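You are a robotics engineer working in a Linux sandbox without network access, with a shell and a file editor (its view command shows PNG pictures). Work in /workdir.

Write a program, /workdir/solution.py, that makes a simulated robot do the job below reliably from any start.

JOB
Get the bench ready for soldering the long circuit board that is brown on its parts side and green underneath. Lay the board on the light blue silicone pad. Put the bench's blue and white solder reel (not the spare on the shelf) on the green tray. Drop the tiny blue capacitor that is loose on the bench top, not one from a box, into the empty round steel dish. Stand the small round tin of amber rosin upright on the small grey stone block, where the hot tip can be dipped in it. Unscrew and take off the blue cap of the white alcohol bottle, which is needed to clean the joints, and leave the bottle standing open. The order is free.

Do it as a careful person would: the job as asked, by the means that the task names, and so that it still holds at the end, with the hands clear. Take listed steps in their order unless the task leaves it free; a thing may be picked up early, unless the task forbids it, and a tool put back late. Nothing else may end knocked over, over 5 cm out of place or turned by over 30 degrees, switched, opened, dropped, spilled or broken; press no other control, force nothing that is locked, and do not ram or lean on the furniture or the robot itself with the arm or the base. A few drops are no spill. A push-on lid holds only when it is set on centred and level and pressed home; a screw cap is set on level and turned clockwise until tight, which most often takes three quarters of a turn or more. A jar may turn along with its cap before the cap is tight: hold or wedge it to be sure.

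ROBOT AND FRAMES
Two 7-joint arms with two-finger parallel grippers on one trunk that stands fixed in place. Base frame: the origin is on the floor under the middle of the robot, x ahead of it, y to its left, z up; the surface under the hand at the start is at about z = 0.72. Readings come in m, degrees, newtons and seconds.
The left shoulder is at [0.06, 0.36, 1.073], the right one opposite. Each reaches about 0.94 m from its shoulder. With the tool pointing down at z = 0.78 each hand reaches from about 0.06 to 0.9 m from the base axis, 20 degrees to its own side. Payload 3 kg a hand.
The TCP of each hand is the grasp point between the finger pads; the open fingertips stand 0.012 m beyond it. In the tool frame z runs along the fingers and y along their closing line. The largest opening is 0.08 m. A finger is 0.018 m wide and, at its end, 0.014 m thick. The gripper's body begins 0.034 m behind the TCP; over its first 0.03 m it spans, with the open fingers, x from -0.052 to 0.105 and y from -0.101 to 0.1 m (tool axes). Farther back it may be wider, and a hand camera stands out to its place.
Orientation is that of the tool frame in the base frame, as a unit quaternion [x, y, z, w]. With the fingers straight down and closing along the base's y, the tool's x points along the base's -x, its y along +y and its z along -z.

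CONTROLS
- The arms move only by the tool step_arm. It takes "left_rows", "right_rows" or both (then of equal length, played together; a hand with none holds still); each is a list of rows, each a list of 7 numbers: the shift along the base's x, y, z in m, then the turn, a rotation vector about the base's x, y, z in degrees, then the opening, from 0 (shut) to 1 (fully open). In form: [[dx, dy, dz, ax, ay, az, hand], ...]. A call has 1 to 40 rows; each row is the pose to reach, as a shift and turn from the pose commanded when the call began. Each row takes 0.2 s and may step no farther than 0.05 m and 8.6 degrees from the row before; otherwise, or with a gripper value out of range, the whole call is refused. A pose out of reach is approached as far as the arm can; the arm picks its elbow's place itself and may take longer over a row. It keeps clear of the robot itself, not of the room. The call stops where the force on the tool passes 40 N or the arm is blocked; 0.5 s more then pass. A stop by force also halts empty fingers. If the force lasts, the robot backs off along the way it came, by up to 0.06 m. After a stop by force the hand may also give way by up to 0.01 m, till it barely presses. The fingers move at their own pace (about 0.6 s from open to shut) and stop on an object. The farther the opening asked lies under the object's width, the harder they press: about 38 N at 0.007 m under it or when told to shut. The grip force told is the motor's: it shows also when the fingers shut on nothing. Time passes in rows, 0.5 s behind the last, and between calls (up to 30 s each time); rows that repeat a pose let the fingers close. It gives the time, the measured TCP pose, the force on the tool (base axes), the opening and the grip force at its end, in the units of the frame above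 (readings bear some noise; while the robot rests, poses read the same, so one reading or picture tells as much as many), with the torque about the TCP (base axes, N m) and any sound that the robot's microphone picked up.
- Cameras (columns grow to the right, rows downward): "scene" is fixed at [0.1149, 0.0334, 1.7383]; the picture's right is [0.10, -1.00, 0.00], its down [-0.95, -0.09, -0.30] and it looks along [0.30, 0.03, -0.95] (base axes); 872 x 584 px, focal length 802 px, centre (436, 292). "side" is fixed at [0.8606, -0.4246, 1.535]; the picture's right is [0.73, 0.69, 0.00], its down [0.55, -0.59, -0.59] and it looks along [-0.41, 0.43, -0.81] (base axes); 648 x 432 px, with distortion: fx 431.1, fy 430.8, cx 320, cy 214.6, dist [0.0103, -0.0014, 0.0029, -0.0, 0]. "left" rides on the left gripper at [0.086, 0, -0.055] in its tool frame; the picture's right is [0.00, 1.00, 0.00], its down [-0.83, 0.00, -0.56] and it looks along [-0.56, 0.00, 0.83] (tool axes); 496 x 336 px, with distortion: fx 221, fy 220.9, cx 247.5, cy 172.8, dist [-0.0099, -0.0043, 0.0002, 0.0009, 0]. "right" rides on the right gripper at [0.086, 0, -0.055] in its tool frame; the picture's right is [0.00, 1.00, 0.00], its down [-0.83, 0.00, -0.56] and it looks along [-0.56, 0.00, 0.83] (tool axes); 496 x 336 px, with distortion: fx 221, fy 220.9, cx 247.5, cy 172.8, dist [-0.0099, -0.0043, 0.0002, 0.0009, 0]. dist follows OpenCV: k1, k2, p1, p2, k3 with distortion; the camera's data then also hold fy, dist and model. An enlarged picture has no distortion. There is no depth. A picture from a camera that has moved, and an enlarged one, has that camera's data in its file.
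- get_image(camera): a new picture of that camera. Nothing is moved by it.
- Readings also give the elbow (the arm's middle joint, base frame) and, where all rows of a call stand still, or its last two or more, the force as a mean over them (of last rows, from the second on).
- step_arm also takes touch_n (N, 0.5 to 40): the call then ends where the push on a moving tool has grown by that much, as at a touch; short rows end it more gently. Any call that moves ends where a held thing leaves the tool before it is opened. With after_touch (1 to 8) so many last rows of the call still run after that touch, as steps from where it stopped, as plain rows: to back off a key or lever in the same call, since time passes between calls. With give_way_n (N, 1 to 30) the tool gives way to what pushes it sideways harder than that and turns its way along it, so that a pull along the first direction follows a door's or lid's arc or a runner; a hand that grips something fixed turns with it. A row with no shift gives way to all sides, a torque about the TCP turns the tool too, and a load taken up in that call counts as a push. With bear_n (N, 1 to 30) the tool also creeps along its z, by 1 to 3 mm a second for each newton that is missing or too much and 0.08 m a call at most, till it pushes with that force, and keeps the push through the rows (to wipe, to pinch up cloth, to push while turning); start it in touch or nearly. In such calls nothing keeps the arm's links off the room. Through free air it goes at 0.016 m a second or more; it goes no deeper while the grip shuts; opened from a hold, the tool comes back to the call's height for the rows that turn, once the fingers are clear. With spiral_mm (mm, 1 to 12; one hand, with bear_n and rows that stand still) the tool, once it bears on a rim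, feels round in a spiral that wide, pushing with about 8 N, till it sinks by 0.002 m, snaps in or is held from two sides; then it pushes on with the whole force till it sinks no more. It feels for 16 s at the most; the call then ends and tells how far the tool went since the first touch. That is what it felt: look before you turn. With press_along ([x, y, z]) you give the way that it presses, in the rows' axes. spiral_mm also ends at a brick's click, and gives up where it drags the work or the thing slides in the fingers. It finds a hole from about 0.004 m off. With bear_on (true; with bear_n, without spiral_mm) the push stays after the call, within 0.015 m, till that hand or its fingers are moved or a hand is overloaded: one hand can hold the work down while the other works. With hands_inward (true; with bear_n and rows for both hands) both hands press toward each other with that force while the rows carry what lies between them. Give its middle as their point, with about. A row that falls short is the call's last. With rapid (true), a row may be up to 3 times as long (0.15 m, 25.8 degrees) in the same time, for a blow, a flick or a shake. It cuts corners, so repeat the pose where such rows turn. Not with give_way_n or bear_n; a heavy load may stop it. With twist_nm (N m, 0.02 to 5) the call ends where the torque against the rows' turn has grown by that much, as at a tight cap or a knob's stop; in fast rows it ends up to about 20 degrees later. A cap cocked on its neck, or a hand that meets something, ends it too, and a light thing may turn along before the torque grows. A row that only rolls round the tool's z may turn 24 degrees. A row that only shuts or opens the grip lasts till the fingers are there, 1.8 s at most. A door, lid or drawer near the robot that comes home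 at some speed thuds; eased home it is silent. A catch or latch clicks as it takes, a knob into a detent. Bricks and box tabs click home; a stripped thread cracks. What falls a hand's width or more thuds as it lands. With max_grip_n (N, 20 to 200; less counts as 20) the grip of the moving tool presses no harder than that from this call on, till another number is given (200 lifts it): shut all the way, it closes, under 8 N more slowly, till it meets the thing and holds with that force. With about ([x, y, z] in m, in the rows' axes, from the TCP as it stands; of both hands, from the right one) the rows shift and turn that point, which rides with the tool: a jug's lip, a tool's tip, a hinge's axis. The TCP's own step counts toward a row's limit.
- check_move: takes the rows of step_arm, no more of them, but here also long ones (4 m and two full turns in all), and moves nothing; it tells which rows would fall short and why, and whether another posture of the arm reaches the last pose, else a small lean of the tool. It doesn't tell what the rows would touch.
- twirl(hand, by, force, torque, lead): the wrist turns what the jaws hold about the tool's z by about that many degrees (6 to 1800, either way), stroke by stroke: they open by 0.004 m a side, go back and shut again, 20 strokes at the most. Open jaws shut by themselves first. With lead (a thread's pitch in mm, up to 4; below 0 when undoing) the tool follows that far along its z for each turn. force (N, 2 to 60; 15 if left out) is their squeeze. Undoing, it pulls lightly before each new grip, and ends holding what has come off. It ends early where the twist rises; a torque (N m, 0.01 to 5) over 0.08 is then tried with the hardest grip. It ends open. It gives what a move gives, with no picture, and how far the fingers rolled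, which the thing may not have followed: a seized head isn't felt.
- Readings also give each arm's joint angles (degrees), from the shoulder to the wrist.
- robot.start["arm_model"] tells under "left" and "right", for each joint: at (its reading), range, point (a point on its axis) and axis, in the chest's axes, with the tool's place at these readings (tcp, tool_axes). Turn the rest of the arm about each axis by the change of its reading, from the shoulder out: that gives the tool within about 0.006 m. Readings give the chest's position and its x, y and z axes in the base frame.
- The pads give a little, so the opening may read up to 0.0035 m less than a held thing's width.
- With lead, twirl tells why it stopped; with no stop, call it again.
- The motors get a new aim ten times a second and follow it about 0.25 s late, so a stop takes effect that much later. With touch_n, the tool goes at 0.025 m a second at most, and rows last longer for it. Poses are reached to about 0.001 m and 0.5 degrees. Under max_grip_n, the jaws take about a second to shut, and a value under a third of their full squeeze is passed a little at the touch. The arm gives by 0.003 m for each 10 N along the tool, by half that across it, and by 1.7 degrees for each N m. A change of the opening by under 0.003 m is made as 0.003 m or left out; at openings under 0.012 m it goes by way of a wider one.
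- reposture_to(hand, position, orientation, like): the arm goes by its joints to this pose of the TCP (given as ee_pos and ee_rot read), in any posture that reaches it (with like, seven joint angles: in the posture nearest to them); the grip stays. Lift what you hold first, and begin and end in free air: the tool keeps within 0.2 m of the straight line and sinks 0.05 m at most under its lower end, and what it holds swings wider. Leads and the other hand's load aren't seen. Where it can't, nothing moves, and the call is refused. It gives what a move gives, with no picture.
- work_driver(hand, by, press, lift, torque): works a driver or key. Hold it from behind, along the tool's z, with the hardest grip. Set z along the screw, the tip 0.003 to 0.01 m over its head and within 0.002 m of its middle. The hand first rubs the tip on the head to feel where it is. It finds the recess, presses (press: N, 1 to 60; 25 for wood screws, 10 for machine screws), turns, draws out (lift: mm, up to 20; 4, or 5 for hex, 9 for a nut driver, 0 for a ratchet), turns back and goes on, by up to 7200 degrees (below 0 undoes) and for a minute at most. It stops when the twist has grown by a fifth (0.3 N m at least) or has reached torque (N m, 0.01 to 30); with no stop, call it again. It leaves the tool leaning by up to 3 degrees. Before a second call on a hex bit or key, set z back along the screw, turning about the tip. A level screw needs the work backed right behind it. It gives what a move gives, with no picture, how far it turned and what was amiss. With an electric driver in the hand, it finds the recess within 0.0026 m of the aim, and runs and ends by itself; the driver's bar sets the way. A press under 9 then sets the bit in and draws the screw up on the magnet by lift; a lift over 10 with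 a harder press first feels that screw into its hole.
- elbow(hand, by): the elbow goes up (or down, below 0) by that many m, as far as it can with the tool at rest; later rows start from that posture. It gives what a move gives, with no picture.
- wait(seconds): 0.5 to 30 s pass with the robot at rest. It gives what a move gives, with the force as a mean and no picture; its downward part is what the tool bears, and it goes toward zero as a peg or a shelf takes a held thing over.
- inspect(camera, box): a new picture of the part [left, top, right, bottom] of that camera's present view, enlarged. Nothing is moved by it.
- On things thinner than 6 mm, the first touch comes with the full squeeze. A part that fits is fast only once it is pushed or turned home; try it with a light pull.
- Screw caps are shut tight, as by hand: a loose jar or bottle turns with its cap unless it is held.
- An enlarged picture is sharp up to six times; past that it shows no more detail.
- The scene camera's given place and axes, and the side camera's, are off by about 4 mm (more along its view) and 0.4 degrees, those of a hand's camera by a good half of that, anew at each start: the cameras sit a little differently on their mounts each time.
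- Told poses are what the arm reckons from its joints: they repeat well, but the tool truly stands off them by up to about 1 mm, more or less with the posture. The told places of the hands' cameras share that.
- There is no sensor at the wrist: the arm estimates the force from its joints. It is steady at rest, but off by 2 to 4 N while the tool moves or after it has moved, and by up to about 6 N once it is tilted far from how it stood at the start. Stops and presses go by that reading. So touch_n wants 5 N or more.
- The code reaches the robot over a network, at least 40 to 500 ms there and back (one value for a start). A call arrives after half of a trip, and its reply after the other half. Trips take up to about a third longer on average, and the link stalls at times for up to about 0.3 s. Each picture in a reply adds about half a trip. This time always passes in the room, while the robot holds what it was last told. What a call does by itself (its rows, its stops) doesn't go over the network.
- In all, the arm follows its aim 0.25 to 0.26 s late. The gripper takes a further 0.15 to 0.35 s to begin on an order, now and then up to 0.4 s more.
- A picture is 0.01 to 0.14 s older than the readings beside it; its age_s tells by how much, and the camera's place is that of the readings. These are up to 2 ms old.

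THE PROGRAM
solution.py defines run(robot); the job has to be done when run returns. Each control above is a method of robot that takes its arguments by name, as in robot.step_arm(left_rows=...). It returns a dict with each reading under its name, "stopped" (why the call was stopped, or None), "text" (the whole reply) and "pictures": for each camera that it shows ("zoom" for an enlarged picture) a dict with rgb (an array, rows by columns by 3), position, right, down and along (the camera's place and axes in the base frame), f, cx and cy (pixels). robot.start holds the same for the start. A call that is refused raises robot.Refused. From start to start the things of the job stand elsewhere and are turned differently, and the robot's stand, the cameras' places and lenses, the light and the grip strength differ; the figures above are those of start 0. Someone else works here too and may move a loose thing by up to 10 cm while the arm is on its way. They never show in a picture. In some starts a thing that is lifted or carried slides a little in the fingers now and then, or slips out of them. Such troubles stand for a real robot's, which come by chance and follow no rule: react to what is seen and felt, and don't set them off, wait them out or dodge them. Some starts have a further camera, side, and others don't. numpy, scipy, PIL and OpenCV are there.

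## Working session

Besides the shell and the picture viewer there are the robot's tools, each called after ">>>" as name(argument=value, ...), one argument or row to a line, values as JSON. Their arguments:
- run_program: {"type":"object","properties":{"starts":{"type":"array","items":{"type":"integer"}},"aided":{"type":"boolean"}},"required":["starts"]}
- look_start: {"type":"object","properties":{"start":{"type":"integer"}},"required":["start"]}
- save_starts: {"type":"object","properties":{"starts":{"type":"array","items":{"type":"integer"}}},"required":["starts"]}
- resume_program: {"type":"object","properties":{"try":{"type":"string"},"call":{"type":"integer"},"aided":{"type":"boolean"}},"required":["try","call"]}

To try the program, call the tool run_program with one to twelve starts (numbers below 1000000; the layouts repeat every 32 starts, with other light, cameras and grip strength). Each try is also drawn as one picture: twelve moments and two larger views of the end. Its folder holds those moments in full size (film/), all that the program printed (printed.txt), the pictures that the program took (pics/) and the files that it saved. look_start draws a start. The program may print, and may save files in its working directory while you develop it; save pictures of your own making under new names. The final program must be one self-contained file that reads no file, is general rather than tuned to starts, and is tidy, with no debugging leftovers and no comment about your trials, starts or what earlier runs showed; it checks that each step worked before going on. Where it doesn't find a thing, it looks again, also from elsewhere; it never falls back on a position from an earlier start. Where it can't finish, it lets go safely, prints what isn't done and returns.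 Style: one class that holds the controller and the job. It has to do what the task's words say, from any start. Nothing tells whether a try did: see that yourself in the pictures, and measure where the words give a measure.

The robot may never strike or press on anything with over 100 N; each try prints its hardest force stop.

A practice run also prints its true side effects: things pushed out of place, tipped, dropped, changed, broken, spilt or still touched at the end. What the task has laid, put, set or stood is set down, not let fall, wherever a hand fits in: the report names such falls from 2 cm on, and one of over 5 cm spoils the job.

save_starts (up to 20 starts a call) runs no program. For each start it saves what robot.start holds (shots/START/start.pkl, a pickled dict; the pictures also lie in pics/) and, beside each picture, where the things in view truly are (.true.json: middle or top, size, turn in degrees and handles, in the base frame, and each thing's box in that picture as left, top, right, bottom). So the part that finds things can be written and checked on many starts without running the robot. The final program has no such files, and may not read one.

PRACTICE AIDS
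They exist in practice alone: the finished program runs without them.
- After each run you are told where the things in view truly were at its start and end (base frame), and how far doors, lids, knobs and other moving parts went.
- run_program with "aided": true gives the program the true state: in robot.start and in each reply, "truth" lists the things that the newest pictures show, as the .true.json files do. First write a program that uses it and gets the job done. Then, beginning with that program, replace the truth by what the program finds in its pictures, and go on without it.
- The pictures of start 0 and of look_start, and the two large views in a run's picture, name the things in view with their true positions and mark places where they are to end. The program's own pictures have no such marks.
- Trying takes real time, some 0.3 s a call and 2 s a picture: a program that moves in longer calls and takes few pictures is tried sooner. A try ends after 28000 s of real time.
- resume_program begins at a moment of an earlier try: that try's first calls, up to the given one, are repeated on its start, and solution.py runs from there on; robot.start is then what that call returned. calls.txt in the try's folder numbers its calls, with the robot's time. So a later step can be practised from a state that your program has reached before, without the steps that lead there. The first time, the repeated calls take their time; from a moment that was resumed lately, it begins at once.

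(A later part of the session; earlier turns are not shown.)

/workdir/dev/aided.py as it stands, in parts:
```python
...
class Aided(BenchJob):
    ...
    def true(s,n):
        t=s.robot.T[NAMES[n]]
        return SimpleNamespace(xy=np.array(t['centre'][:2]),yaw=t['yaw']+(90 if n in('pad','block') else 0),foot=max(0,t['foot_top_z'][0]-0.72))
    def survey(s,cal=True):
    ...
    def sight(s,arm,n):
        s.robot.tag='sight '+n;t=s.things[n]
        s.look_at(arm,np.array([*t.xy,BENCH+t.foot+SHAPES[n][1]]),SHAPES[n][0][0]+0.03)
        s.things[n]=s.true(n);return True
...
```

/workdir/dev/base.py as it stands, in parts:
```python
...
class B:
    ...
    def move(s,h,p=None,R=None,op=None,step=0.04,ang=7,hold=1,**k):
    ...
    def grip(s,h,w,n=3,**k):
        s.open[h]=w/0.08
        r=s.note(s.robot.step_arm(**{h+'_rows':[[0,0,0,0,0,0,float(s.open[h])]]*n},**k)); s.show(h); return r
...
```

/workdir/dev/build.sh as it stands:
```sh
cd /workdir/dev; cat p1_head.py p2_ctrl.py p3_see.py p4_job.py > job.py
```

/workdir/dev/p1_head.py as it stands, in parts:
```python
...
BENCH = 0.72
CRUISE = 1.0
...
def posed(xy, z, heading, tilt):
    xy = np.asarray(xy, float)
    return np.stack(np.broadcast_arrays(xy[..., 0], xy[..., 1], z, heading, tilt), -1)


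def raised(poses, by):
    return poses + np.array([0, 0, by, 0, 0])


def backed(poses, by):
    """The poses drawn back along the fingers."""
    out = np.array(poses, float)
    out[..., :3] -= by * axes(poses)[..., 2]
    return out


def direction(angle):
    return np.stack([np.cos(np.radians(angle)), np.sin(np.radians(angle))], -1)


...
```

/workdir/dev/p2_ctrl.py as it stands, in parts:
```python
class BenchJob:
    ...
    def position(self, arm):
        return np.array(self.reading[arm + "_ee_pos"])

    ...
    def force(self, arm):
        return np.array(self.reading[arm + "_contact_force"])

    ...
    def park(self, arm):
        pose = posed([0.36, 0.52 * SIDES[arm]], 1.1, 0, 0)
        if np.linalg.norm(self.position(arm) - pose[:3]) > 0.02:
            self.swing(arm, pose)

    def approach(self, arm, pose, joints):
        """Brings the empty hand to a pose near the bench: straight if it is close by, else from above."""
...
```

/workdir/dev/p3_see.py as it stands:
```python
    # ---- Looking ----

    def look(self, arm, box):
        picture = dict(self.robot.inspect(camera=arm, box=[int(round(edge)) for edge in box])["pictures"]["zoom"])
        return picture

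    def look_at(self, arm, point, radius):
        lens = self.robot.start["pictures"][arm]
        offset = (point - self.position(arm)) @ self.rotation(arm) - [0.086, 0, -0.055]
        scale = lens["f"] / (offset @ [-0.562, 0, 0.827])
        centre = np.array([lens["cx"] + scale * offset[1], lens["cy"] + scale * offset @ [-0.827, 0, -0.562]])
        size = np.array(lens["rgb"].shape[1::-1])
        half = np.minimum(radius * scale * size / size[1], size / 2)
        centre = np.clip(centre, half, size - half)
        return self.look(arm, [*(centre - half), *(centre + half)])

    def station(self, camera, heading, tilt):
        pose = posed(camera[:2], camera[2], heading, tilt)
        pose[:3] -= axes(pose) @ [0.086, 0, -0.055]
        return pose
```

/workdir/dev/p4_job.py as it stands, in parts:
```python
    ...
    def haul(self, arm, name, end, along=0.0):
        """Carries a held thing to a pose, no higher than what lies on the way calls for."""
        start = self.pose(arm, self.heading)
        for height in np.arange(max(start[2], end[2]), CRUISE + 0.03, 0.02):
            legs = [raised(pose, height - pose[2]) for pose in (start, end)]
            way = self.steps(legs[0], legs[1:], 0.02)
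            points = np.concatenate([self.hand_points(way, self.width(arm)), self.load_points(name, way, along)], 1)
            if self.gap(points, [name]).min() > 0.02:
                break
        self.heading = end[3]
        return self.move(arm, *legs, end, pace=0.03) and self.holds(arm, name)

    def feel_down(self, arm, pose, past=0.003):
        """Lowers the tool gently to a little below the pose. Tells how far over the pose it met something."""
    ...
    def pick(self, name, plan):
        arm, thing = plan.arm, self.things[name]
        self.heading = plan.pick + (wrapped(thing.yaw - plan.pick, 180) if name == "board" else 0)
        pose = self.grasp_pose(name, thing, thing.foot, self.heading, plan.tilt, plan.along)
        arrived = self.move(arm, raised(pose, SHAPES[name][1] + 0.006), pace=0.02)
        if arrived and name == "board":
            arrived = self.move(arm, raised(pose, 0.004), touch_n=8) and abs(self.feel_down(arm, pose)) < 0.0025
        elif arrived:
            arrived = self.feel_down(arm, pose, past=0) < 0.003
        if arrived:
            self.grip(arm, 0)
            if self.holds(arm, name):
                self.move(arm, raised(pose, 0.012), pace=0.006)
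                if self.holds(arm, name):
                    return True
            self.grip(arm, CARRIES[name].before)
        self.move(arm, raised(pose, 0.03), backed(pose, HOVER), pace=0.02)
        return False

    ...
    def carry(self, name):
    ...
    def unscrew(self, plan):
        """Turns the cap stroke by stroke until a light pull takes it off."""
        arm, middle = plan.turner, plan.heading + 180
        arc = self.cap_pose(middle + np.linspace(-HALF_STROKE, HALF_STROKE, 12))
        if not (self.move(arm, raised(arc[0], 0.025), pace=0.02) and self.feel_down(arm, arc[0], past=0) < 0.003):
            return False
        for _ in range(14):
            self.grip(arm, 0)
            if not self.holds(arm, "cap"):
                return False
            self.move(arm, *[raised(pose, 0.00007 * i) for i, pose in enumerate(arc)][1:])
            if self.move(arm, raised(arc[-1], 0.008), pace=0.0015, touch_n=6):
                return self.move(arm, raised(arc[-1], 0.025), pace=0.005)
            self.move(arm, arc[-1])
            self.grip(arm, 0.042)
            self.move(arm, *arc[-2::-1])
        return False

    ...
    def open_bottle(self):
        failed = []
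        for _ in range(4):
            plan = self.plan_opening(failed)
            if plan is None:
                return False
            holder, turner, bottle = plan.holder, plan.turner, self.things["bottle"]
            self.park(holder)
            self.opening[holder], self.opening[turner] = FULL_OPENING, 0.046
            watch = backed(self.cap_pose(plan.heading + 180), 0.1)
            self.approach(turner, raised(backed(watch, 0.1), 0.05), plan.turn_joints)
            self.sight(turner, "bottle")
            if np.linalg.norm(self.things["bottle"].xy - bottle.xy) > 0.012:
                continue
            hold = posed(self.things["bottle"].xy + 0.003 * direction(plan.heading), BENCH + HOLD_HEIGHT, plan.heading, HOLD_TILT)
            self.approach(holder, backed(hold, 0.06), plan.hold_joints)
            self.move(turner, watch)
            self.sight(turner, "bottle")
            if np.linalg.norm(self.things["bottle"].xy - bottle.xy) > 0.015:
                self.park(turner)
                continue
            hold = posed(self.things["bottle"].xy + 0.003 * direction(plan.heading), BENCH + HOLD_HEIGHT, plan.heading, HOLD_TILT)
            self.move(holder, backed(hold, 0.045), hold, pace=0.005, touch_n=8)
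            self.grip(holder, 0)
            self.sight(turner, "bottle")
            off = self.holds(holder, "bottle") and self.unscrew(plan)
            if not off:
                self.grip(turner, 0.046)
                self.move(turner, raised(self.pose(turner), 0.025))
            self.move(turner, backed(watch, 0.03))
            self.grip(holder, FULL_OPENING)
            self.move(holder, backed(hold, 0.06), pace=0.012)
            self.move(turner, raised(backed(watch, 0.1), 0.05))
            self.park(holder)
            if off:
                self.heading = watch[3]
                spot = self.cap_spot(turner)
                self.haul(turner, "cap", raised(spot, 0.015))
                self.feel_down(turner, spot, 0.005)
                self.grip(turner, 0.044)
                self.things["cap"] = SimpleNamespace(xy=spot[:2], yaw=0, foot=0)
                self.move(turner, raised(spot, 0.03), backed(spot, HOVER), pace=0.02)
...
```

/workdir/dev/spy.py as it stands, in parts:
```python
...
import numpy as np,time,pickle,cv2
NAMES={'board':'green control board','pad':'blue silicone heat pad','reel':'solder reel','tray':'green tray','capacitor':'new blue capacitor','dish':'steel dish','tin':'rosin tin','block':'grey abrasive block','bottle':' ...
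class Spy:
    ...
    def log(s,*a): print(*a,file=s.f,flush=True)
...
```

```bash
cd /workdir; grep -v "inspect" runs/007_start11/log.txt | sed -n '16,200p' | sed 's/ step / /; s/, /,/g; s/alcohol //; s/green control //' | cut -c1-170
```

```text
34 get_image scene scene taken
PLAN reel {'arm': 'left','tilt': 0,'along': 0,'pick': -45.0,'joints': [0.82,0.92,-0.01,1.57,0.01,0.65,0.03],'place': -60.0,'mark': -0.28} 0.3s
35 41 repo l 0 [0.5311,-0.1404,0.9996] F [0.7,-0.6,-0.1] w 0.08 0 q 45 28 2 90 -1 63 2
36 43 l 7 [0.5311,-0.1396,0.8198] F [-0.2,0.5,0.7] w 0.064 0 q 45 43 2 94 -2 43 3
38 44 l 4 [0.531,-0.1396,0.7607] F [0.3,0.3,-0.3] w 0.064 0 q 45 50 2 92 -2 38 3
39 48 l 15 [0.5311,-0.1395,0.7348] F [0.6,0.1,0.3] w 0.064 0 q 45 53 2 90 -2 37 4
40 50 l 3 [0.5311,-0.1395,0.7348] F [0.5,0.2,0.3] w 0.0444 36 q 45 53 2 90 -2 37 4
      * solder reel [0.535,-0.135,0.73] -13.0 0
41 51 l 3 [0.5306,-0.1393,0.7461] F [-0.3,1.0,0.1] w 0.0444 36 q 45 51 2 91 -2 37 4
      * solder reel [0.535,-0.135,0.742] -13.0 0
42 54 l 11 [0.4737,-0.2826,0.8215] F [0.0,0.5,-0.2] w 0.0444 36 q 54 57 5 67 -5 56 -1
      * solder reel [0.479,-0.279,0.817] -28.0 0
45 55 l 4 [0.474,-0.2826,0.7637] F [0.3,0.4,0.1] w 0.0444 36 q 54 64 5 63 -6 52 -0
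      * solder reel [0.479,-0.279,0.759] -28.0 0
46 59 l 17 [0.4742,-0.2831,0.737] F [0.7,0.3,1.1] w 0.0444 36 q 54 68 5 61 -6 51 -0 TOUCH row 17
      * solder reel [0.48,-0.28,0.732] -28.0 0
47 61 l 3 [0.4742,-0.2831,0.737] F [0.6,0.3,1.0] w 0.0584 0 q 54 68 5 61 -6 51 -0
48 62 l 6 [0.4737,-0.2822,0.8205] F [-0.4,0.8,1.1] w 0.0584 0 q 54 58 6 67 -6 56 -0
PLAN tin {'arm': 'right','tilt': 42,'along': 0,'pick': 150.0,'joints': [0.21,1.03,-0.01,1.44,-1.4,0.46,-1.17],'place': 195.0,'mark': -2.7} 0.3s
50 64 l 5 [0.4734,-0.2823,1.0002] F [-0.6,-0.3,1.7] w 0.0584 0 q 53 46 7 61 -5 73 -1
51 68 repo l 0 [0.3597,0.52,1.0998] F [2.0,0.3,0.8] w 0.0584 0 q -29 -39 1 151 0 68 -28
52 71 repo r 0 [0.753,-0.1941,0.9998] F [0.2,1.6,2.1] w 0.08 0 q 15 24 2 105 -60 35 -88
53 74 r 7 [0.7532,-0.1942,0.8038] F [-0.8,1.0,0.6] w 0.058 0 q 21 45 -7 98 -76 25 -65
55 75 r 5 [0.8021,-0.2227,0.7704] F [-0.4,0.8,0.6] w 0.058 0 q 16 55 -6 86 -73 24 -71
56 79 r 17 [0.8022,-0.2228,0.7407] F [0.3,2.6,3.1] w 0.058 0 q 17 59 -7 83 -74 23 -68
57 81 r 3 [0.8022,-0.2229,0.7406] F [0.3,2.5,2.8] w 0.0388 36 q 17 59 -7 83 -74 23 -68
58 82 r 3 [0.8022,-0.2225,0.7529] F [0.0,1.8,-0.1] w 0.0388 36 q 17 57 -7 84 -74 23 -69
      * rosin tin [0.808,-0.226,0.744] -155.0 0
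59 85 r 11 [0.851,-0.1117,0.8174] F [0.1,1.9,0.4] w 0.0388 36 q 2 64 16 72 -66 7 -127
      * rosin tin [0.857,-0.109,0.809] -110.0 0
62 87 r 5 [0.9055,-0.0966,0.7683] F [0.0,2.5,0.3] w 0.0388 36 q 5 89 28 36 -54 19 -154
      * rosin tin [0.912,-0.094,0.76] -110.0 0
63 89 r 10 [0.9059,-0.0973,0.7543] F [-0.7,0.9,1.0] w 0.0388 36 q 8 96 30 26 -50 21 -160 TOUCH row 10
      * rosin tin [0.913,-0.095,0.746] -111.0 0
64 91 r 3 [0.9061,-0.0981,0.7542] F [1.1,1.8,1.7] w 0.0536 0 q 8 95 30 27 -50 21 -160
65 93 r 7 [0.8505,-0.1121,0.8173] F [0.3,1.2,2.6] w 0.0536 0 q 2 64 16 72 -66 7 -128
PLAN capacitor {'arm': 'right','tilt': 0,'along': 0,'pick': 30.0,'joints': [1.16,0.7,-0.08,2.05,0.13,0.4,0.45],'place': 30.0,'mark': -0.25} 0.3s
67 95 r 6 [0.8501,-0.1127,1.0001] F [1.7,0.8,1.8] w 0.0276 0 q -8 46 32 82 -54 20 -143
68 100 repo r 0 [0.3415,0.1463,1.0001] F [-0.3,0.8,0.4] w 0.0276 0 q 56 10 5 117 -1 53 31
69 102 r 7 [0.3408,0.146,0.8193] F [-0.9,0.6,1.1] w 0.0276 0 q 59 28 2 121 -2 32 32
71 103 r 5 [0.3405,0.1461,0.7514] F [1.5,1.7,1.2] w 0.0276 0 q 59 37 2 118 -2 25 33
72 106 r 10 [0.3403,0.1458,0.7341] F [-0.8,1.2,2.5] w 0.0276 0 q 59 40 1 117 -2 23 33
73 107 r 3 [0.3403,0.1459,0.7342] F [-0.6,1.1,2.8] w 0.0086 36 q 59 40 1 117 -2 23 33
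74 109 r 3 [0.3402,0.1458,0.7458] F [0.3,1.9,2.1] w 0.0086 36 q 59 38 2 118 -2 24 33
      * new blue capacitor [0.34,0.146,0.737] -163.0 0
75 112 r 12 [0.4699,0.2908,0.8254] F [0.2,-0.2,0.5] w 0.0086 36 q 56 59 2 63 -2 58 29
      * new blue capacitor [0.47,0.291,0.817] -162.0 0
78 113 r 4 [0.4695,0.2906,0.7815] F [0.7,0.8,0.6] w 0.0086 36 q 57 63 2 62 -2 55 29
      * new blue capacitor [0.47,0.291,0.773] -162.0 0
79 118 r 24 [0.4698,0.2912,0.7381] F [0.6,2.5,3.3] w 0.0086 35 q 57 69 2 57 -2 54 29
      * new blue capacitor [0.47,0.292,0.73] -162.0 0
80 120 r 3 [0.4697,0.2913,0.7373] F [0.1,0.8,0.4] w 0.0186 0 q 57 69 2 57 -2 54 29
81 122 r 6 [0.4695,0.2906,0.8249] F [-0.4,1.3,2.2] w 0.0186 0 q 56 59 2 64 -2 58 29
PLAN board {'arm': 'left','tilt': 0,'along': 0,'pick': -62.0,'joints': [0.8,0.51,-0.13,2.52,0.49,0.14,-0.88],'place': -94.0,'mark': -0.43} 0.2s
83 124 r 5 [0.469,0.2905,1.0003] F [-1.1,-0.7,1.6] w 0.0186 0 q 56 48 3 57 -2 76 29
84 127 repo r 0 [0.3595,-0.5198,1.1005] F [0.4,0.5,0.6] w 0.0186 0 q -29 -39 1 151 0 69 -28
85 130 repo l 0 [0.4253,0.1249,1.0005] F [-0.9,-0.1,0.7] w 0.0584 0 q 32 -14 1 145 0 49 -30
86 132 l 7 [0.4247,0.1253,0.8165] F [0.4,0.6,0.7] w 0.0664 0 q 31 13 2 150 -1 18 -28
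88 134 l 5 [0.425,0.1252,0.7532] F [-0.6,-0.3,1.9] w 0.0664 0 q 31 24 1 147 -3 9 -27
89 135 l 2 [0.4243,0.1253,0.7354] F [0.1,0.2,1.2] w 0.0664 0 q 32 28 1 146 -3 6 -27
90 136 l 5 [0.4238,0.1254,0.7321] F [0.1,0.5,0.9] w 0.0664 0 q 32 28 1 146 -3 6 -27 TOUCH row 4 
91 138 l 3 [0.4237,0.1253,0.7321] F [0.3,1.0,0.5] w 0.0488 36 q 32 28 1 146 -3 6 -27
92 139 l 3 [0.4252,0.125,0.7441] F [0.2,0.7,0.0] w 0.0488 36 q 31 26 1 146 -3 8 -27
      * board [0.426,0.125,0.74] -62.0 0
93 143 l 15 [0.4275,-0.1186,0.8251] F [0.5,0.0,0.1] w 0.0488 36 q 40 31 12 115 -11 35 -34
      * board [0.427,-0.119,0.821] -94.0 0
96 145 l 5 [0.4273,-0.1185,0.7542] F [-0.4,-0.5,0.9] w 0.0488 36 q 43 40 9 113 -12 28 -34
      * board [0.427,-0.119,0.75] -94.0 0
97 147 l 10 [0.4281,-0.1186,0.7399] F [0.0,0.5,1.7] w 0.0488 36 q 44 42 8 112 -12 27 -33 TOUCH row 10
      * board [0.428,-0.12,0.736] -94.0 0
98 148 l 3 [0.4281,-0.1186,0.74] F [0.2,0.8,1.5] w 0.0598 0 q 44 42 8 112 -12 27 -33
      * board [0.43,-0.12,0.736] -94.0 0
      * blue silicone heat pad [0.43,-0.118,0.724] 175.0 0
99 150 l 6 [0.4271,-0.1184,0.8249] F [-0.9,-0.5,-0.2] w 0.0598 0 q 41 31 11 115 -10 35 -35
PLAN bottle ('right',np.float64(165.0),np.float64(-0.27),array([ 64., 47., -1.,115.,-99., 81.,-18.]),array([32.,40.,-0.,93., 9.,77.,13.])) 0.3s
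101 152 l 5 [0.4272,-0.1181,1.0005] F [-1.1,0.2,1.2] w 0.0458 0 q 38 14 16 112 -4 55 -38
102 reposture_to REFUSED it found no way there; nothing moved
103 156 l 14 [0.6234,-0.003,1.0631] F [0.5,-0.9,-0.3] w 0.0458 0 q 30 60 2 23 4 124 13 left hand out of reach,approached as far as the arm can: row 13 (row 13: the arm is
105 159 repo r 0 [0.4793,0.0474,1.0002] F [1.5,0.9,2.0] w 0.0186 0 q 61 17 1 127 -97 79 -36
106 161 r 7 [0.4798,0.0467,0.7899] F [0.0,1.4,1.6] w 0.08 0 q 62 46 1 115 -101 82 -18
107 163 l 5 [0.5887,0.018,0.9326] F [-0.9,0.7,0.6] w 0.0458 0 q 29 42 2 75 7 92 14
109 166 r 13 [0.5375,0.0316,0.7853] F [-0.2,1.6,1.2] w 0.08 0 q 58 49 -2 112 -106 78 -18
110 168 r 3 [0.5375,0.0317,0.7853] F [0.2,2.1,1.6] w 0.0482 36 q 58 49 -2 112 -106 78 -19
112 170 l 7 [0.5397,0.0296,0.8713] F [1.8,-0.7,1.9] w 0.0458 0 q 33 37 5 93 -11 80 -12
113 173 l 14 [0.5399,0.0297,0.8457] F [1.7,-0.1,-0.6] w 0.0458 0 q 33 40 5 93 -12 77 -12
114 175 l 3 [0.5404,0.0302,0.8459] F [1.8,1.1,-0.1] w 0.0298 36 q 33 40 5 93 -12 77 -12
115 178 l 12 [0.5405,0.0322,0.8466] F [-2.8,0.2,2.6] w 0.0298 36 q 28 33 -0 105 26 64 36
      * bottle cap [0.539,0.032,0.839] 63.0 0
116 180 l 6 [0.5405,0.0324,0.8474] F [-1.3,0.6,0.6] w 0.0298 36 q 28 33 -0 105 26 64 36 TOUCH row 4 
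117 180 l 2 [0.5411,0.0318,0.8468] F [-2.6,1.8,4.2] w 0.0298 36 q 28 34 -0 104 26 64 37
118 182 l 3 [0.5411,0.0317,0.8458] F [-1.5,0.8,1.1] w 0.0418 0 q 28 34 -0 104 26 64 37
119 185 l 13 [0.5404,0.0297,0.8455] F [2.2,0.1,2.1] w 0.0418 0 q 34 40 4 93 -12 77 -12
120 187 l 3 [0.5405,0.0298,0.8454] F [2.0,-0.1,2.1] w 0.0296 36 q 34 40 4 92 -12 77 -12
121 190 l 12 [0.5415,0.0326,0.8466] F [-0.5,2.7,1.0] w 0.0296 36 q 27 34 1 104 26 64 38
      * bottle cap [0.539,0.031,0.84] 144.0 0
122 192 l 6 [0.5414,0.0328,0.8482] F [0.6,1.0,0.2] w 0.0296 36 q 27 33 1 104 25 64 38 TOUCH row 5 
      * bottle cap [0.539,0.032,0.842] 144.0 0
123 192 l 2 [0.5412,0.0318,0.8472] F [0.5,4.5,3.1] w 0.0296 36 q 27 34 1 104 26 64 37
124 194 l 3 [0.541,0.0312,0.8463] F [-0.6,1.0,1.7] w 0.0416 0 q 27 34 1 104 26 63 37
125 197 l 12 [0.5404,0.0296,0.8457] F [2.2,0.0,0.9] w 0.0416 0 q 32 40 6 93 -12 77 -11
126 198 l 3 [0.5405,0.0295,0.8458] F [2.5,-0.2,1.1] w 0.0296 36 q 33 40 6 92 -12 78 -11
127 201 l 12 [0.5417,0.0322,0.8463] F [-0.3,2.4,1.3] w 0.0296 36 q 26 34 2 104 25 64 38
      * bottle cap [0.539,0.031,0.843] -136.0 1
128 203 l 6 [0.5415,0.0319,0.8483] F [-0.7,2.2,2.5] w 0.0296 36 q 26 33 2 104 25 63 38 TOUCH row 4 
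      * bottle [0.539,0.032,0.785] -15.0 1
      * bottle cap [0.539,0.031,0.845] -136.0 1
129 204 l 2 [0.5413,0.0316,0.8467] F [-0.2,3.8,5.0] w 0.0296 36 q 26 34 3 104 25 63 38
      * bottle [0.539,0.031,0.783] -15.0 1
      * bottle cap [0.539,0.03,0.843] -136.0 0
130 206 l 3 [0.5413,0.0316,0.8465] F [-1.4,1.6,1.7] w 0.0416 0 q 26 34 2 104 25 63 38
      * bottle [0.539,0.032,0.785] -15.0 1
131 209 l 13 [0.5403,0.0294,0.8457] F [2.4,1.5,0.7] w 0.0416 0 q 32 40 7 92 -13 78 -11
132 210 l 3 [0.5405,0.0295,0.8459] F [3.0,1.7,1.4] w 0.0296 36 q 32 40 7 92 -13 78 -11
133 214 l 12 [0.5413,0.0315,0.8467] F [-1.9,2.0,1.0] w 0.0296 36 q 24 34 4 104 25 63 38
      * bottle cap [0.54,0.031,0.845] -56.0 1
134 215 l 6 [0.541,0.0313,0.8534] F [-2.1,0.7,1.2] w 0.0296 36 q 24 33 4 104 25 64 38
      * bottle cap [0.539,0.03,0.851] -56.0 1
135 217 l 5 [0.541,0.0312,0.8708] F [-1.8,0.7,1.5] w 0.0296 36 q 24 31 4 104 24 66 38
      * bottle cap [0.539,0.03,0.869] -56.0 1
136 219 l 7 [0.6031,0.0137,0.9579] F [0.4,0.7,1.4] w 0.0296 36 q 26 44 6 67 4 98 16
      * bottle cap [0.601,0.014,0.956] -96.0 1
137 220 r 3 [0.5375,0.0319,0.7889] F [0.2,-1.1,0.3] w 0.08 0 q 58 48 -2 112 -106 78 -18
      * bottle [0.539,0.034,0.781] -15.0 0
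138 222 r 7 [0.48,0.0471,0.7941] F [1.4,2.0,2.9] w 0.08 0 q 62 46 1 116 -101 82 -18
139 224 l 5 [0.6281,0.0067,1.0431] F [1.5,0.6,1.2] w 0.0296 36 q 27 58 6 31 4 121 18 left hand out of reach,approached as far as the arm can: row 4 (row 4: the arm is str
      * bottle cap [0.626,0.007,1.041] -96.0 1
140 226 r 6 [0.4803,0.047,1.0044] F [0.9,0.0,1.0] w 0.08 0 q 61 16 2 128 -98 79 -35
141 229 repo r 0 [0.3599,-0.5194,1.1001] F [2.2,0.7,0.7] w 0.08 0 q -29 -39 1 150 1 69 -29
```

```bash
cd /workdir; python3 - <<'E'
import re
p='dev/p4_job.py';s=open(p).read()
s=s.replace("for height in np.arange(max(start[2], end[2]), CRUISE + 0.03, 0.02):","for height in max(start[2], end[2]) + np.arange(0, 0.15, 0.02):")
s=s.replace("""        self.feel_down(arm, pose)
        self.grip(arm, carry.after)""","""        over = self.feel_down(arm, pose)
        if name == "board":
            self.move(arm, raised(pose, over + 0.0012))
        self.grip(arm, carry.after)""")
s=s.replace("""            if self.move(arm, raised(arc[-1], 0.008), pace=0.0015, touch_n=6):
                return self.move(arm, raised(arc[-1], 0.025), pace=0.005)
            self.move(arm, arc[-1])
""","""            height, pull = self.position(arm)[2], self.force(plan.holder)[2] - self.force(arm)[2]
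            self.move(arm, raised(arc[-1], 0.005), pace=0.002)
            self.robot.log('PULL', round(self.position(arm)[2] - height,4), self.force(plan.holder)[2] - self.force(arm)[2] - pull, self.position(plan.holder))
            if self.position(arm)[2] - height > 0.003 and self.move(arm, raised(arc[-1], 0.025), pace=0.003, touch_n=8):
                return True
            self.move(arm, arc[-1])
""")
s=s.replace("""            self.park(holder)
            self.opening[holder]""","""            self.park(turner)
            self.opening[holder]""")
s=s.replace("""            self.approach(turner, raised(backed(watch, 0.1), 0.05), plan.turn_joints)
            self.sight(turner, "bottle")
            if np.linalg.norm(self.things["bottle"].xy - bottle.xy) > 0.012:
                continue
""","")
s=s.replace("""            self.approach(holder, backed(hold, 0.06), plan.hold_joints)
            self.move(turner, watch)
""","""            self.approach(holder, raised(backed(hold, 0.06), 0.15), plan.hold_joints)
            self.sight(holder, "bottle")
            if np.linalg.norm(self.things["bottle"].xy - bottle.xy) > 0.012:
                continue
            self.move(holder, backed(hold, 0.06), pace=0.02)
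            self.approach(turner, watch, plan.turn_joints)
""")
s=s.replace("""            self.move(turner, backed(watch, 0.03))
""","""            self.move(turner, posed(watch[:2] + 0.03 * direction(watch[3]), BENCH + 0.17, *watch[3:]), pace=0.02)
""")
s=s.replace("""            self.move(turner, raised(backed(watch, 0.1), 0.05))
""","")
open(p,'w').write(s)
p='dev/aided.py';s=open(p).read()
s=s.replace("xy=np.array(t['centre'][:2]),","xy=np.array(t['centre'][:2])-(0.0125*direction(t['yaw']) if n=='reel' else 0),")
open(p,'w').write(s)
E
sh dev/build.sh
```

```text
(no output)
```

>>> run_program(
  starts=[0,1,2,3,4,5],
  aided=true,
)

```text
start 0: the program ran to its end; ended at 305 s after 170 calls; force stops 0; side effects: none; picture: runs/008_start0/film.png
truly, at the start (base frame, m): green control board middle [0.382, 0.1, 0.728], turned 72.0 degrees; blue silicone heat pad middle [0.454, -0.119, 0.724], turned 45.0 degrees; solder reel middle [0.542, -0.064, 0.73], turned -92.0 degrees; green tray top [0.478, -0.275, 0.722], turned 6.0 degrees; new blue capacitor middle [0.509, 0.138, 0.726], turned 145.0 degrees; steel dish middle [0.435, 0.375, 0.736], turned -1.0 degrees; rosin tin middle [0.557, 0.128, 0.732], turned -54.0 degrees; grey abrasive block middle [0.73, -0.205, 0.727], turned 145.0 degrees; alcohol bottle middle [0.502, 0.013, 0.781], turned 179.0 degrees; alcohol bottle cap middle [0.502, 0.013, 0.838], turned 179.0 degrees; green tray middle [0.478, -0.275, 0.727], turned 6.0 degrees; gun trigger middle [0.701, 0.225, 0.746], slid to -0.0 (shut 0.0, open 0.005); bulged capacitor middle [0.399, 0.133, 0.728], turned 72.0 degrees; black test probe middle [0.627, 0.337, 0.725], turned -100.0 degrees; red test probe middle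 [0.647, 0.319, 0.725], turned -93.0 degrees; soldering gun middle [0.713, 0.214, 0.746], turned 84.0 degrees
truly, at the end (base frame, m): green control board middle [0.454, -0.118, 0.736], turned 135.0 degrees; blue silicone heat pad middle [0.454, -0.119, 0.724], turned 45.0 degrees; solder reel middle [0.466, -0.279, 0.732], turned -167.0 degrees; green tray top [0.478, -0.275, 0.722], turned 6.0 degrees; new blue capacitor middle [0.436, 0.375, 0.73], turned -82.0 degrees; steel dish middle [0.435, 0.375, 0.736], turned -1.0 degrees; rosin tin middle [0.73, -0.203, 0.746], turned -84.0 degrees; grey abrasive block middle [0.73, -0.205, 0.727], turned 145.0 degrees; alcohol bottle middle [0.502, 0.012, 0.781], turned 179.0 degrees
truly, parts that move: gun trigger slides from 0 (shut) to 5 (open) mm: -0 at the start, -0 to -0 on the way, -0 at the end; red socket switch turns from -12 (shut) to 12 (open) degrees: 12 at the start, 12 to 12 on the way, 12 at the end
reel True
tin True
capacitor True
board True
bottle True
real 255 s

start 1: the program ran to its end; ended at 336 s after 177 calls; force stops 0; side effects: none; picture: runs/008_start1/film.png
truly, at the start (base frame, m): green control board middle [0.411, 0.23, 0.728], turned 26.0 degrees; blue silicone heat pad middle [0.353, -0.049, 0.724], turned 103.0 degrees; solder reel middle [0.452, -0.137, 0.73], turned -178.0 degrees; green tray top [0.428, -0.246, 0.722], turned 2.0 degrees; new blue capacitor middle [0.563, 0.414, 0.726], turned -123.0 degrees; steel dish middle [0.451, 0.391, 0.736], turned 171.0 degrees; rosin tin middle [0.621, -0.033, 0.732], turned 0.0 degrees; grey abrasive block middle [0.746, -0.362, 0.727], turned 169.0 degrees; alcohol bottle middle [0.499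, 0.058, 0.781], turned 161.0 degrees; gun trigger middle [0.68, 0.239, 0.746], slid to -0.0 (shut 0.0, open 0.005); soldering gun middle [0.692, 0.228, 0.746], turned 81.0 degrees; alcohol bottle cap middle [0.499, 0.058, 0.838], turned 161.0 degrees; red test probe middle [0.632, 0.337, 0.725], turned -97.0 degrees; black test probe middle [0.613, 0.356, 0.725], turned -104.0 degrees; soldering gun cord middle [0.658, -0.276, 0.725]; bulged capacitor middle [0.446, 0.241, 0.728], turned 26.0 degrees
truly, at the end (base frame, m): green control board middle [0.353, -0.048, 0.736], turned 13.0 degrees; blue silicone heat pad middle [0.353, -0.049, 0.724], turned 103.0 degrees; solder reel middle [0.417, -0.244, 0.732], turned 166.0 degrees; green tray top [0.428, -0.246, 0.722], turned 2.0 degrees; new blue capacitor middle [0.451, 0.391, 0.73], turned -153.0 degrees; steel dish middle [0.451, 0.391, 0.736], turned 171.0 degrees; rosin tin middle [0.747, -0.361, 0.746], turned -30.0 degrees; grey abrasive block middle [0.747, -0.362, 0.727], turned 169.0 degrees; alcohol bottle middle [0.498, 0.057, 0.781], turned 162.0 degrees
truly, parts that move: gun trigger slides from 0 (shut) to 5 (open) mm: -0 at the start, -0 to -0 on the way, -0 at the end; tweezers leg turns from 0 (shut) to 3 (open) degrees: -0 at the start, -0 to -0 on the way, -0 at the end; long-nose pliers handle turns from 0 (shut) to 38 (open) degrees: -0 at the start, -0 to -0 on the way, -0 at the end; red socket switch turns from -12 (shut) to 12 (open) degrees: 12 at the start, 12 to 12 on the way, 12 at the end; desk fan vanes turns from 0 (shut) to 180 (open) degrees: 0 at the start, 0 to 0 on the way, 0 at the end; desk fan speed dial turns from 0 (shut) to 120 (open) degrees: 0 at the start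, 0 to 0 on the way, 0 at the end
reel True
tin True
capacitor True
board True
bottle True
real 283 s

start 2: the program ran to its end; ended at 376 s after 217 calls; force stops 0; side effects: none; picture: runs/008_start2/film.png
truly, at the start (base frame, m): green control board middle [0.417, 0.162, 0.728], turned -170.0 degrees; blue silicone heat pad middle [0.415, 0.03, 0.724], turned -106.0 degrees; solder reel middle [0.542, -0.067, 0.73], turned 170.0 degrees; green tray top [0.482, -0.245, 0.722], turned 2.0 degrees; new blue capacitor middle [0.37, 0.272, 0.726], turned 19.0 degrees; steel dish middle [0.487, 0.365, 0.736], turned -52.0 degrees; rosin tin middle [0.555, -0.138, 0.732], turned 178.0 degrees; grey abrasive block middle [0.671, -0.194, 0.727], turned 38.0 degrees; alcohol bottle middle [0.454, -0.114, 0.781], turned -1.0 degrees; soldering gun cord middle [0.712, -0.275, 0.725]; alcohol bottle cap middle [0.454, -0.114, 0.838], turned -1.0 degrees; gun trigger middle [0.735, 0.241, 0.746], slid to -0.0 (shut 0.0, open 0.005); green tray middle [0.482, -0.245, 0.727], turned 2.0 degrees; red test probe middle [0.686, 0.338, 0.725], turned -97.0 degrees; black test probe middle [0.668, 0.358, 0.725], turned -104.0 degrees; cleaning brush middle [0.773, -0.407, 0.727], turned -100.0 degrees
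truly, at the end (base frame, m): green control board middle [0.415, 0.031, 0.736], turned 164.0 degrees; blue silicone heat pad middle [0.415, 0.03, 0.724], turned -106.0 degrees; solder reel middle [0.547, -0.07, 0.73], turned 158.0 degrees; green tray top [0.482, -0.245, 0.722], turned 2.0 degrees; new blue capacitor middle [0.487, 0.366, 0.73], turned 79.0 degrees; steel dish middle [0.487, 0.365, 0.736], turned -52.0 degrees; rosin tin middle [0.672, -0.194, 0.746], turned -164.0 degrees; grey abrasive block middle [0.671, -0.193, 0.727], turned 38.0 degrees; alcohol bottle middle [0.454, -0.113, 0.781], turned -1.0 degrees
truly, parts that move: gun trigger slides from 0 (shut) to 5 (open) mm: -0 at the start, -0 to -0 on the way, -0 at the end; tweezers leg turns from 0 (shut) to 3 (open) degrees: -0 at the start, -0 to -0 on the way, -0 at the end; long-nose pliers handle turns from 0 (shut) to 38 (open) degrees: -0 at the start, -0 to -0 on the way, -0 at the end; red socket switch turns from -12 (shut) to 12 (open) degrees: 12 at the start, 12 to 12 on the way, 12 at the end
reel False
tin True
capacitor True
board True
bottle True
real 308 s

start 3: the program ran to its end; ended at 311 s after 180 calls; force stops 0; side effects: none; picture: runs/008_start3/film.png
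truly, at the start (base frame, m): green control board middle [0.496, 0.125, 0.728], turned -107.0 degrees; blue silicone heat pad middle [0.403, -0.067, 0.724], turned -122.0 degrees; solder reel middle [0.584, -0.062, 0.73], turned -120.0 degrees; green tray top [0.498, -0.199, 0.722], turned 6.0 degrees; new blue capacitor middle [0.641, 0.495, 0.726], turned -113.0 degrees; steel dish middle [0.425, 0.44, 0.736], turned 118.0 degrees; rosin tin middle [0.776, 0.024, 0.732], turned -3.0 degrees; grey abrasive block middle [0.622, -0.249, 0.727], turned 93.0 degrees; alcohol bottle middle [0.37, 0.228, 0.781], turned 151.0 degrees; alcohol bottle cap middle [0.37, 0.228, 0.838], turned 151.0 degrees; bulged capacitor middle [0.48, 0.092, 0.728], turned -107.0 degrees; green tray middle [0.498, -0.199, 0.727], turned 6.0 degrees; black test probe middle [0.641, 0.415, 0.725], turned -100.0 degrees; red test probe middle [0.661, 0.397, 0.725], turned -93.0 degrees; gun trigger middle [0.716, 0.303, 0.746], slid to -0.0 (shut 0.0, open 0.005); soldering gun middle [0.728, 0.293, 0.746], turned 85.0 degrees
truly, at the end (base frame, m): green control board middle [0.403, -0.067, 0.736], turned 163.0 degrees; blue silicone heat pad middle [0.403, -0.068, 0.724], turned -122.0 degrees; solder reel middle [0.49, -0.208, 0.732], turned -136.0 degrees; green tray top [0.498, -0.199, 0.722], turned 6.0 degrees; new blue capacitor middle [0.425, 0.44, 0.73], turned -54.0 degrees; steel dish middle [0.425, 0.44, 0.736], turned 118.0 degrees; rosin tin middle [0.623, -0.249, 0.746], turned -5.0 degrees; grey abrasive block middle [0.622, -0.249, 0.727], turned 93.0 degrees; alcohol bottle middle [0.37, 0.23, 0.781], turned 151.0 degrees
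truly, parts that move: gun trigger slides from 0 (shut) to 5 (open) mm: -0 at the start, -0 to -0 on the way, -0 at the end; tweezers leg turns from 0 (shut) to 3 (open) degrees: -0 at the start, -0 to -0 on the way, -0 at the end; red socket switch turns from -12 (shut) to 12 (open) degrees: 12 at the start, 12 to 12 on the way, 12 at the end
reel True
tin True
capacitor True
board True
bottle True
real 273 s

start 4: the program ran to its end; ended at 317 s after 181 calls; force stops 0; side effects: none; picture: runs/008_start4/film.png
truly, at the start (base frame, m): green control board middle [0.341, 0.11, 0.728], turned -154.0 degrees; blue silicone heat pad middle [0.354, -0.164, 0.724], turned -150.0 degrees; solder reel middle [0.458, -0.195, 0.73], turned 74.0 degrees; green tray top [0.406, -0.32, 0.722], turned 2.0 degrees; new blue capacitor middle [0.389, 0.304, 0.726], turned -3.0 degrees; steel dish middle [0.319, 0.278, 0.736], turned -85.0 degrees; rosin tin middle [0.689, -0.026, 0.732], turned 95.0 degrees; grey abrasive block middle [0.79, -0.29, 0.727], turned -111.0 degrees; alcohol bottle middle [0.475, -0.105, 0.781], turned -122.0 degrees; alcohol bottle cap middle [0.475, -0.105, 0.838], turned -122.0 degrees; green tray middle [0.406, -0.32, 0.727], turned 2.0 degrees; gun trigger middle [0.659, 0.166, 0.746], slid to -0.0 (shut 0.0, open 0.005); soldering gun cord middle [0.636, -0.35, 0.725]; soldering gun middle [0.67, 0.154, 0.746], turned 80.0 degrees; red test probe middle [0.611, 0.263, 0.725], turned -97.0 degrees; black test probe middle [0.592, 0.282, 0.725], turned -104.0 degrees
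truly, at the end (base frame, m): green control board middle [0.354, -0.164, 0.736], turned 150.0 degrees; blue silicone heat pad middle [0.354, -0.164, 0.724], turned -150.0 degrees; solder reel middle [0.408, -0.305, 0.732], turned 71.0 degrees; green tray top [0.406, -0.32, 0.722], turned 2.0 degrees; new blue capacitor middle [0.319, 0.278, 0.73], turned -3.0 degrees; steel dish middle [0.319, 0.278, 0.736], turned -85.0 degrees; rosin tin middle [0.791, -0.29, 0.746], turned 65.0 degrees; grey abrasive block middle [0.791, -0.29, 0.727], turned -111.0 degrees; alcohol bottle middle [0.475, -0.105, 0.781], turned -124.0 degrees; green tray middle [0.406, -0.32, 0.727], turned 2.0 degrees
truly, parts that move: gun trigger slides from 0 (shut) to 5 (open) mm: -0 at the start, -0 to -0 on the way, -0 at the end; right crocodile clip turns from 0 (shut) to 24 (open) degrees: -0 at the start, -0 to -0 on the way, -0 at the end; right clip arm turns from 0 (shut) to 60 (open) degrees: -0 at the start, -0 to -0 on the way, -0 at the end; tweezers leg turns from 0 (shut) to 3 (open) degrees: -0 at the start, -0 to -0 on the way, -0 at the end; red socket switch turns from -12 (shut) to 12 (open) degrees: 12 at the start, 12 to 12 on the way, 12 at the end
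reel True
tin True
capacitor True
board True
bottle True
real 271 s

start 5: the program ran to its end; ended at 332 s after 205 calls; force stops 0; side effects: none; picture: runs/008_start5/film.png
truly, at the start (base frame, m): green control board middle [0.468, 0.202, 0.728], turned -85.0 degrees; blue silicone heat pad middle [0.396, -0.018, 0.724], turned -170.0 degrees; solder reel middle [0.505, 0.05, 0.73], turned -72.0 degrees; green tray top [0.483, -0.218, 0.722], turned 5.0 degrees; new blue capacitor middle [0.41, 0.331, 0.726], turned 160.0 degrees; steel dish middle [0.49, 0.358, 0.736], turned 114.0 degrees; rosin tin middle [0.77, 0.09, 0.732], turned -124.0 degrees; grey abrasive block middle [0.687, -0.148, 0.727], turned -126.0 degrees; alcohol bottle middle [0.37, 0.161, 0.781], turned -100.0 degrees; alcohol bottle cap middle [0.37, 0.161, 0.838], turned -100.0 degrees; black test probe middle [0.64, 0.392, 0.725], turned -101.0 degrees; red test probe middle [0.66, 0.373, 0.725], turned -94.0 degrees; green tray middle [0.483, -0.218, 0.727], turned 5.0 degrees; gun trigger middle [0.713, 0.278, 0.746], slid to -0.0 (shut 0.0, open 0.005); bulged capacitor middle [0.465, 0.165, 0.728], turned -85.0 degrees; soldering gun middle [0.724, 0.268, 0.746], turned 83.0 degrees
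truly, at the end (base frame, m): green control board middle [0.396, -0.018, 0.736], turned -80.0 degrees; blue silicone heat pad middle [0.396, -0.018, 0.724], turned -171.0 degrees; solder reel middle [0.484, -0.231, 0.732], turned -87.0 degrees; green tray top [0.483, -0.218, 0.722], turned 5.0 degrees; new blue capacitor middle [0.49, 0.357, 0.73], turned 160.0 degrees; steel dish middle [0.49, 0.358, 0.736], turned 114.0 degrees; rosin tin middle [0.687, -0.148, 0.746], turned -169.0 degrees; grey abrasive block middle [0.687, -0.148, 0.727], turned -126.0 degrees; alcohol bottle middle [0.369, 0.161, 0.781], turned -100.0 degrees
truly, parts that move: gun trigger slides from 0 (shut) to 5 (open) mm: -0 at the start, -0 to -0 on the way, -0 at the end; tweezers leg turns from 0 (shut) to 3 (open) degrees: -0 at the start, -0 to -0 on the way, -0 at the end; red socket switch turns from -12 (shut) to 12 (open) degrees: 12 at the start, 12 to 12 on the way, 12 at the end
reel True
tin True
capacitor True
board True
bottle True
real 279 s
```

```bash
cd /workdir; cat > dev/lg <<'E'
#!/bin/sh
sed 's/ step / /; s/, /,/g; s/alcohol //; s/green control //; s/np.float64//g' $1/log.txt | cut -c1-${2:-150}
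E
chmod +x dev/lg; dev/lg runs/008_start2 | grep -A32 -m1 "PLAN reel"; for s in 0 1 2 3 4 5; do echo $s $(grep PULL runs/008_start$s/log.txt | awk '{printf "%s/%.0f ",$2,$3}'); grep -c REFUSED runs/008_start$s/log.txt; done; dev/lg runs/008_start5 | grep PLAN | cut -c1-90
```

```text
PLAN reel {'arm': 'left','tilt': 0,'along': 0,'pick': -120.0,'joints': [0.71,0.85,0.01,1.73,-0.01,0.57,-1.37],'place': -120.0,'mark': -0.17} 0.3s
35 46 repo l 0 [0.5547,-0.0677,0.9998] F [-0.5,0.5,-1.0] w 0.0799 0 q 39 22 2 99 -1 59 -78
36 49 l 7 [0.5539,-0.0709,0.8192] F [0.6,0.8,0.1] w 0.0639 0 q 40 38 2 103 -2 39 -78
37 inspect left sight reel 2.25 times
38 50 l 4 [0.5541,-0.0707,0.7601] F [0.3,0.9,0.5] w 0.0639 0 q 39 45 2 100 -2 35 -78
39 53 l 15 [0.5537,-0.071,0.7408] F [-1.0,1.3,0.8] w 0.0639 0 q 39 48 2 99 -2 33 -78 TOUCH row 13
      * solder reel [0.541,-0.066,0.734] 172.0 26
40 55 l 5 [0.5545,-0.0709,0.7407] F [-0.3,1.3,1.8] w 0.0639 0 q 39 48 2 99 -3 33 -78 TOUCH row 3 
41 56 l 6 [0.5539,-0.0697,0.8184] F [0.0,1.4,-0.5] w 0.0639 0 q 38 38 3 103 -3 39 -77
      * solder reel [0.544,-0.068,0.73] 169.0 0
42 get_image scene search reel taken
PLAN reel {'arm': 'right','tilt': 0,'along': 0,'pick': 60.0,'joints': [0.61,0.69,-0.07,2.06,0.12,0.39,-0.6],'place': 75.0,'mark': -0.3} 0.3s
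43 59 l 6 [0.553,-0.07,0.9994] F [-0.5,0.9,0.2] w 0.0639 0 q 37 22 5 99 -2 59 -77
44 62 repo l 0 [0.3597,0.5203,1.0998] F [-0.7,0.9,-0.7] w 0.0639 0 q -29 -39 1 150 1 69 -28
45 64 repo r 0 [0.5562,-0.0701,0.9999] F [-0.1,-1.3,0.2] w 0.0799 0 q 30 9 1 118 -0 53 -30
46 66 r 7 [0.5562,-0.0709,0.819] F [0.6,-0.1,1.5] w 0.0639 0 q 29 28 1 122 -1 31 -29
47 inspect right sight reel 2.27 times
48 68 r 4 [0.5566,-0.0708,0.7601] F [-0.1,0.3,1.2] w 0.0639 0 q 30 36 0 120 -1 25 -29
49 71 r 15 [0.5566,-0.07,0.7399] F [0.8,-1.0,1.4] w 0.0639 0 q 30 39 0 118 -1 23 -29 TOUCH row 13
      * solder reel [0.543,-0.067,0.734] 171.0 26
50 72 r 4 [0.5565,-0.0705,0.7395] F [0.9,0.3,1.3] w 0.0639 0 q 30 39 1 118 -1 23 -29 TOUCH row 3 
      * solder reel [0.544,-0.065,0.737] 180.0 35
51 74 r 6 [0.5561,-0.0713,0.8191] F [-0.3,0.0,-0.3] w 0.0639 0 q 29 28 1 122 -1 31 -29
      * solder reel [0.544,-0.07,0.73] 167.0 0
52 get_image scene search reel taken
PLAN reel {'arm': 'right','tilt': 15,'along': 0,'pick': 75.0,'joints': [0.57,0.73,-0.01,1.91,-0.26,0.71,-0.53],'place': -45.0,'mark': -0.5} 0.6s
53 76 r 4 [0.563,-0.0496,0.8178] F [-0.3,-0.5,1.1] w 0.0639 0 q 35 34 -1 108 -12 50 -32
54 inspect right sight reel 2.27 times
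55 78 r 4 [0.5569,-0.071,0.7622] F [0.6,2.1,1.8] w 0.0639 0 q 34 38 -2 111 -13 43 -32
56 81 r 15 [0.5567,-0.0711,0.7373] F [0.1,-0.7,2.0] w 0.0639 0 q 34 42 -2 110 -14 40 -31 TOUCH row 15
      * solder reel [0.541,-0.068,0.734] 166.0 26
57 84 r 3 [0.5566,-0.071,0.7374] F [0.1,-0.4,1.6] w 0.0496 33 q 34 42 -2 110 -14 41 -31
      * solder reel [0.546,-0.069,0.734] 166.0 25
0 0.0014/11 0.0021/14 0.0016/13 0.0048/2
0
1 0.0022/14 0.002/15 0.0021/14 0.0034/-1
0
2 0.0023/12 0.0024/17 0.0012/10 0.0041/-1
0
3 0.0008/9 0.0006/9 0.0007/8 0.0042/-3
1
4 0.0015/14 0.0015/12 0.0017/17 0.0042/3
0
5 0.0017/16 0.0018/9 0.0016/14 0.0045/-1
0
PLAN reel {'arm': 'left','tilt': 0,'along': 0,'pick': -75.0,'joints': [0.49,0.62,0.08,2.22
PLAN tin {'arm': 'left','tilt': 15,'along': 0,'pick': 165.0,'joints': [0.25,1.04,0.13,1.42
PLAN tin {'arm': 'left','tilt': 15,'along': 0,'pick': -165.0,'joints': [0.38,1.05,-0.0,1.3
PLAN tin {'arm': 'left','tilt': 15,'along': 0,'pick': -135.0,'joints': [0.41,1.1,-0.01,1.2
PLAN capacitor {'arm': 'left','tilt': 15,'along': 0,'pick': -165.0,'joints': [-0.28,0.46,0
PLAN board {'arm': 'right','tilt': 0,'along': 0.04,'pick': 95.0,'joints': [0.98,1.04,0.0,1
PLAN bottle ('left',(105.0),(-1.15),array([-14., 34.,  1.,155., 93., 85.,-10.]),array([ 61
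PLAN bottle ('left',(30.0),(-1.39),array([  5., 50., -0.,105., 37.,105., 14.]),array([ 55.
```

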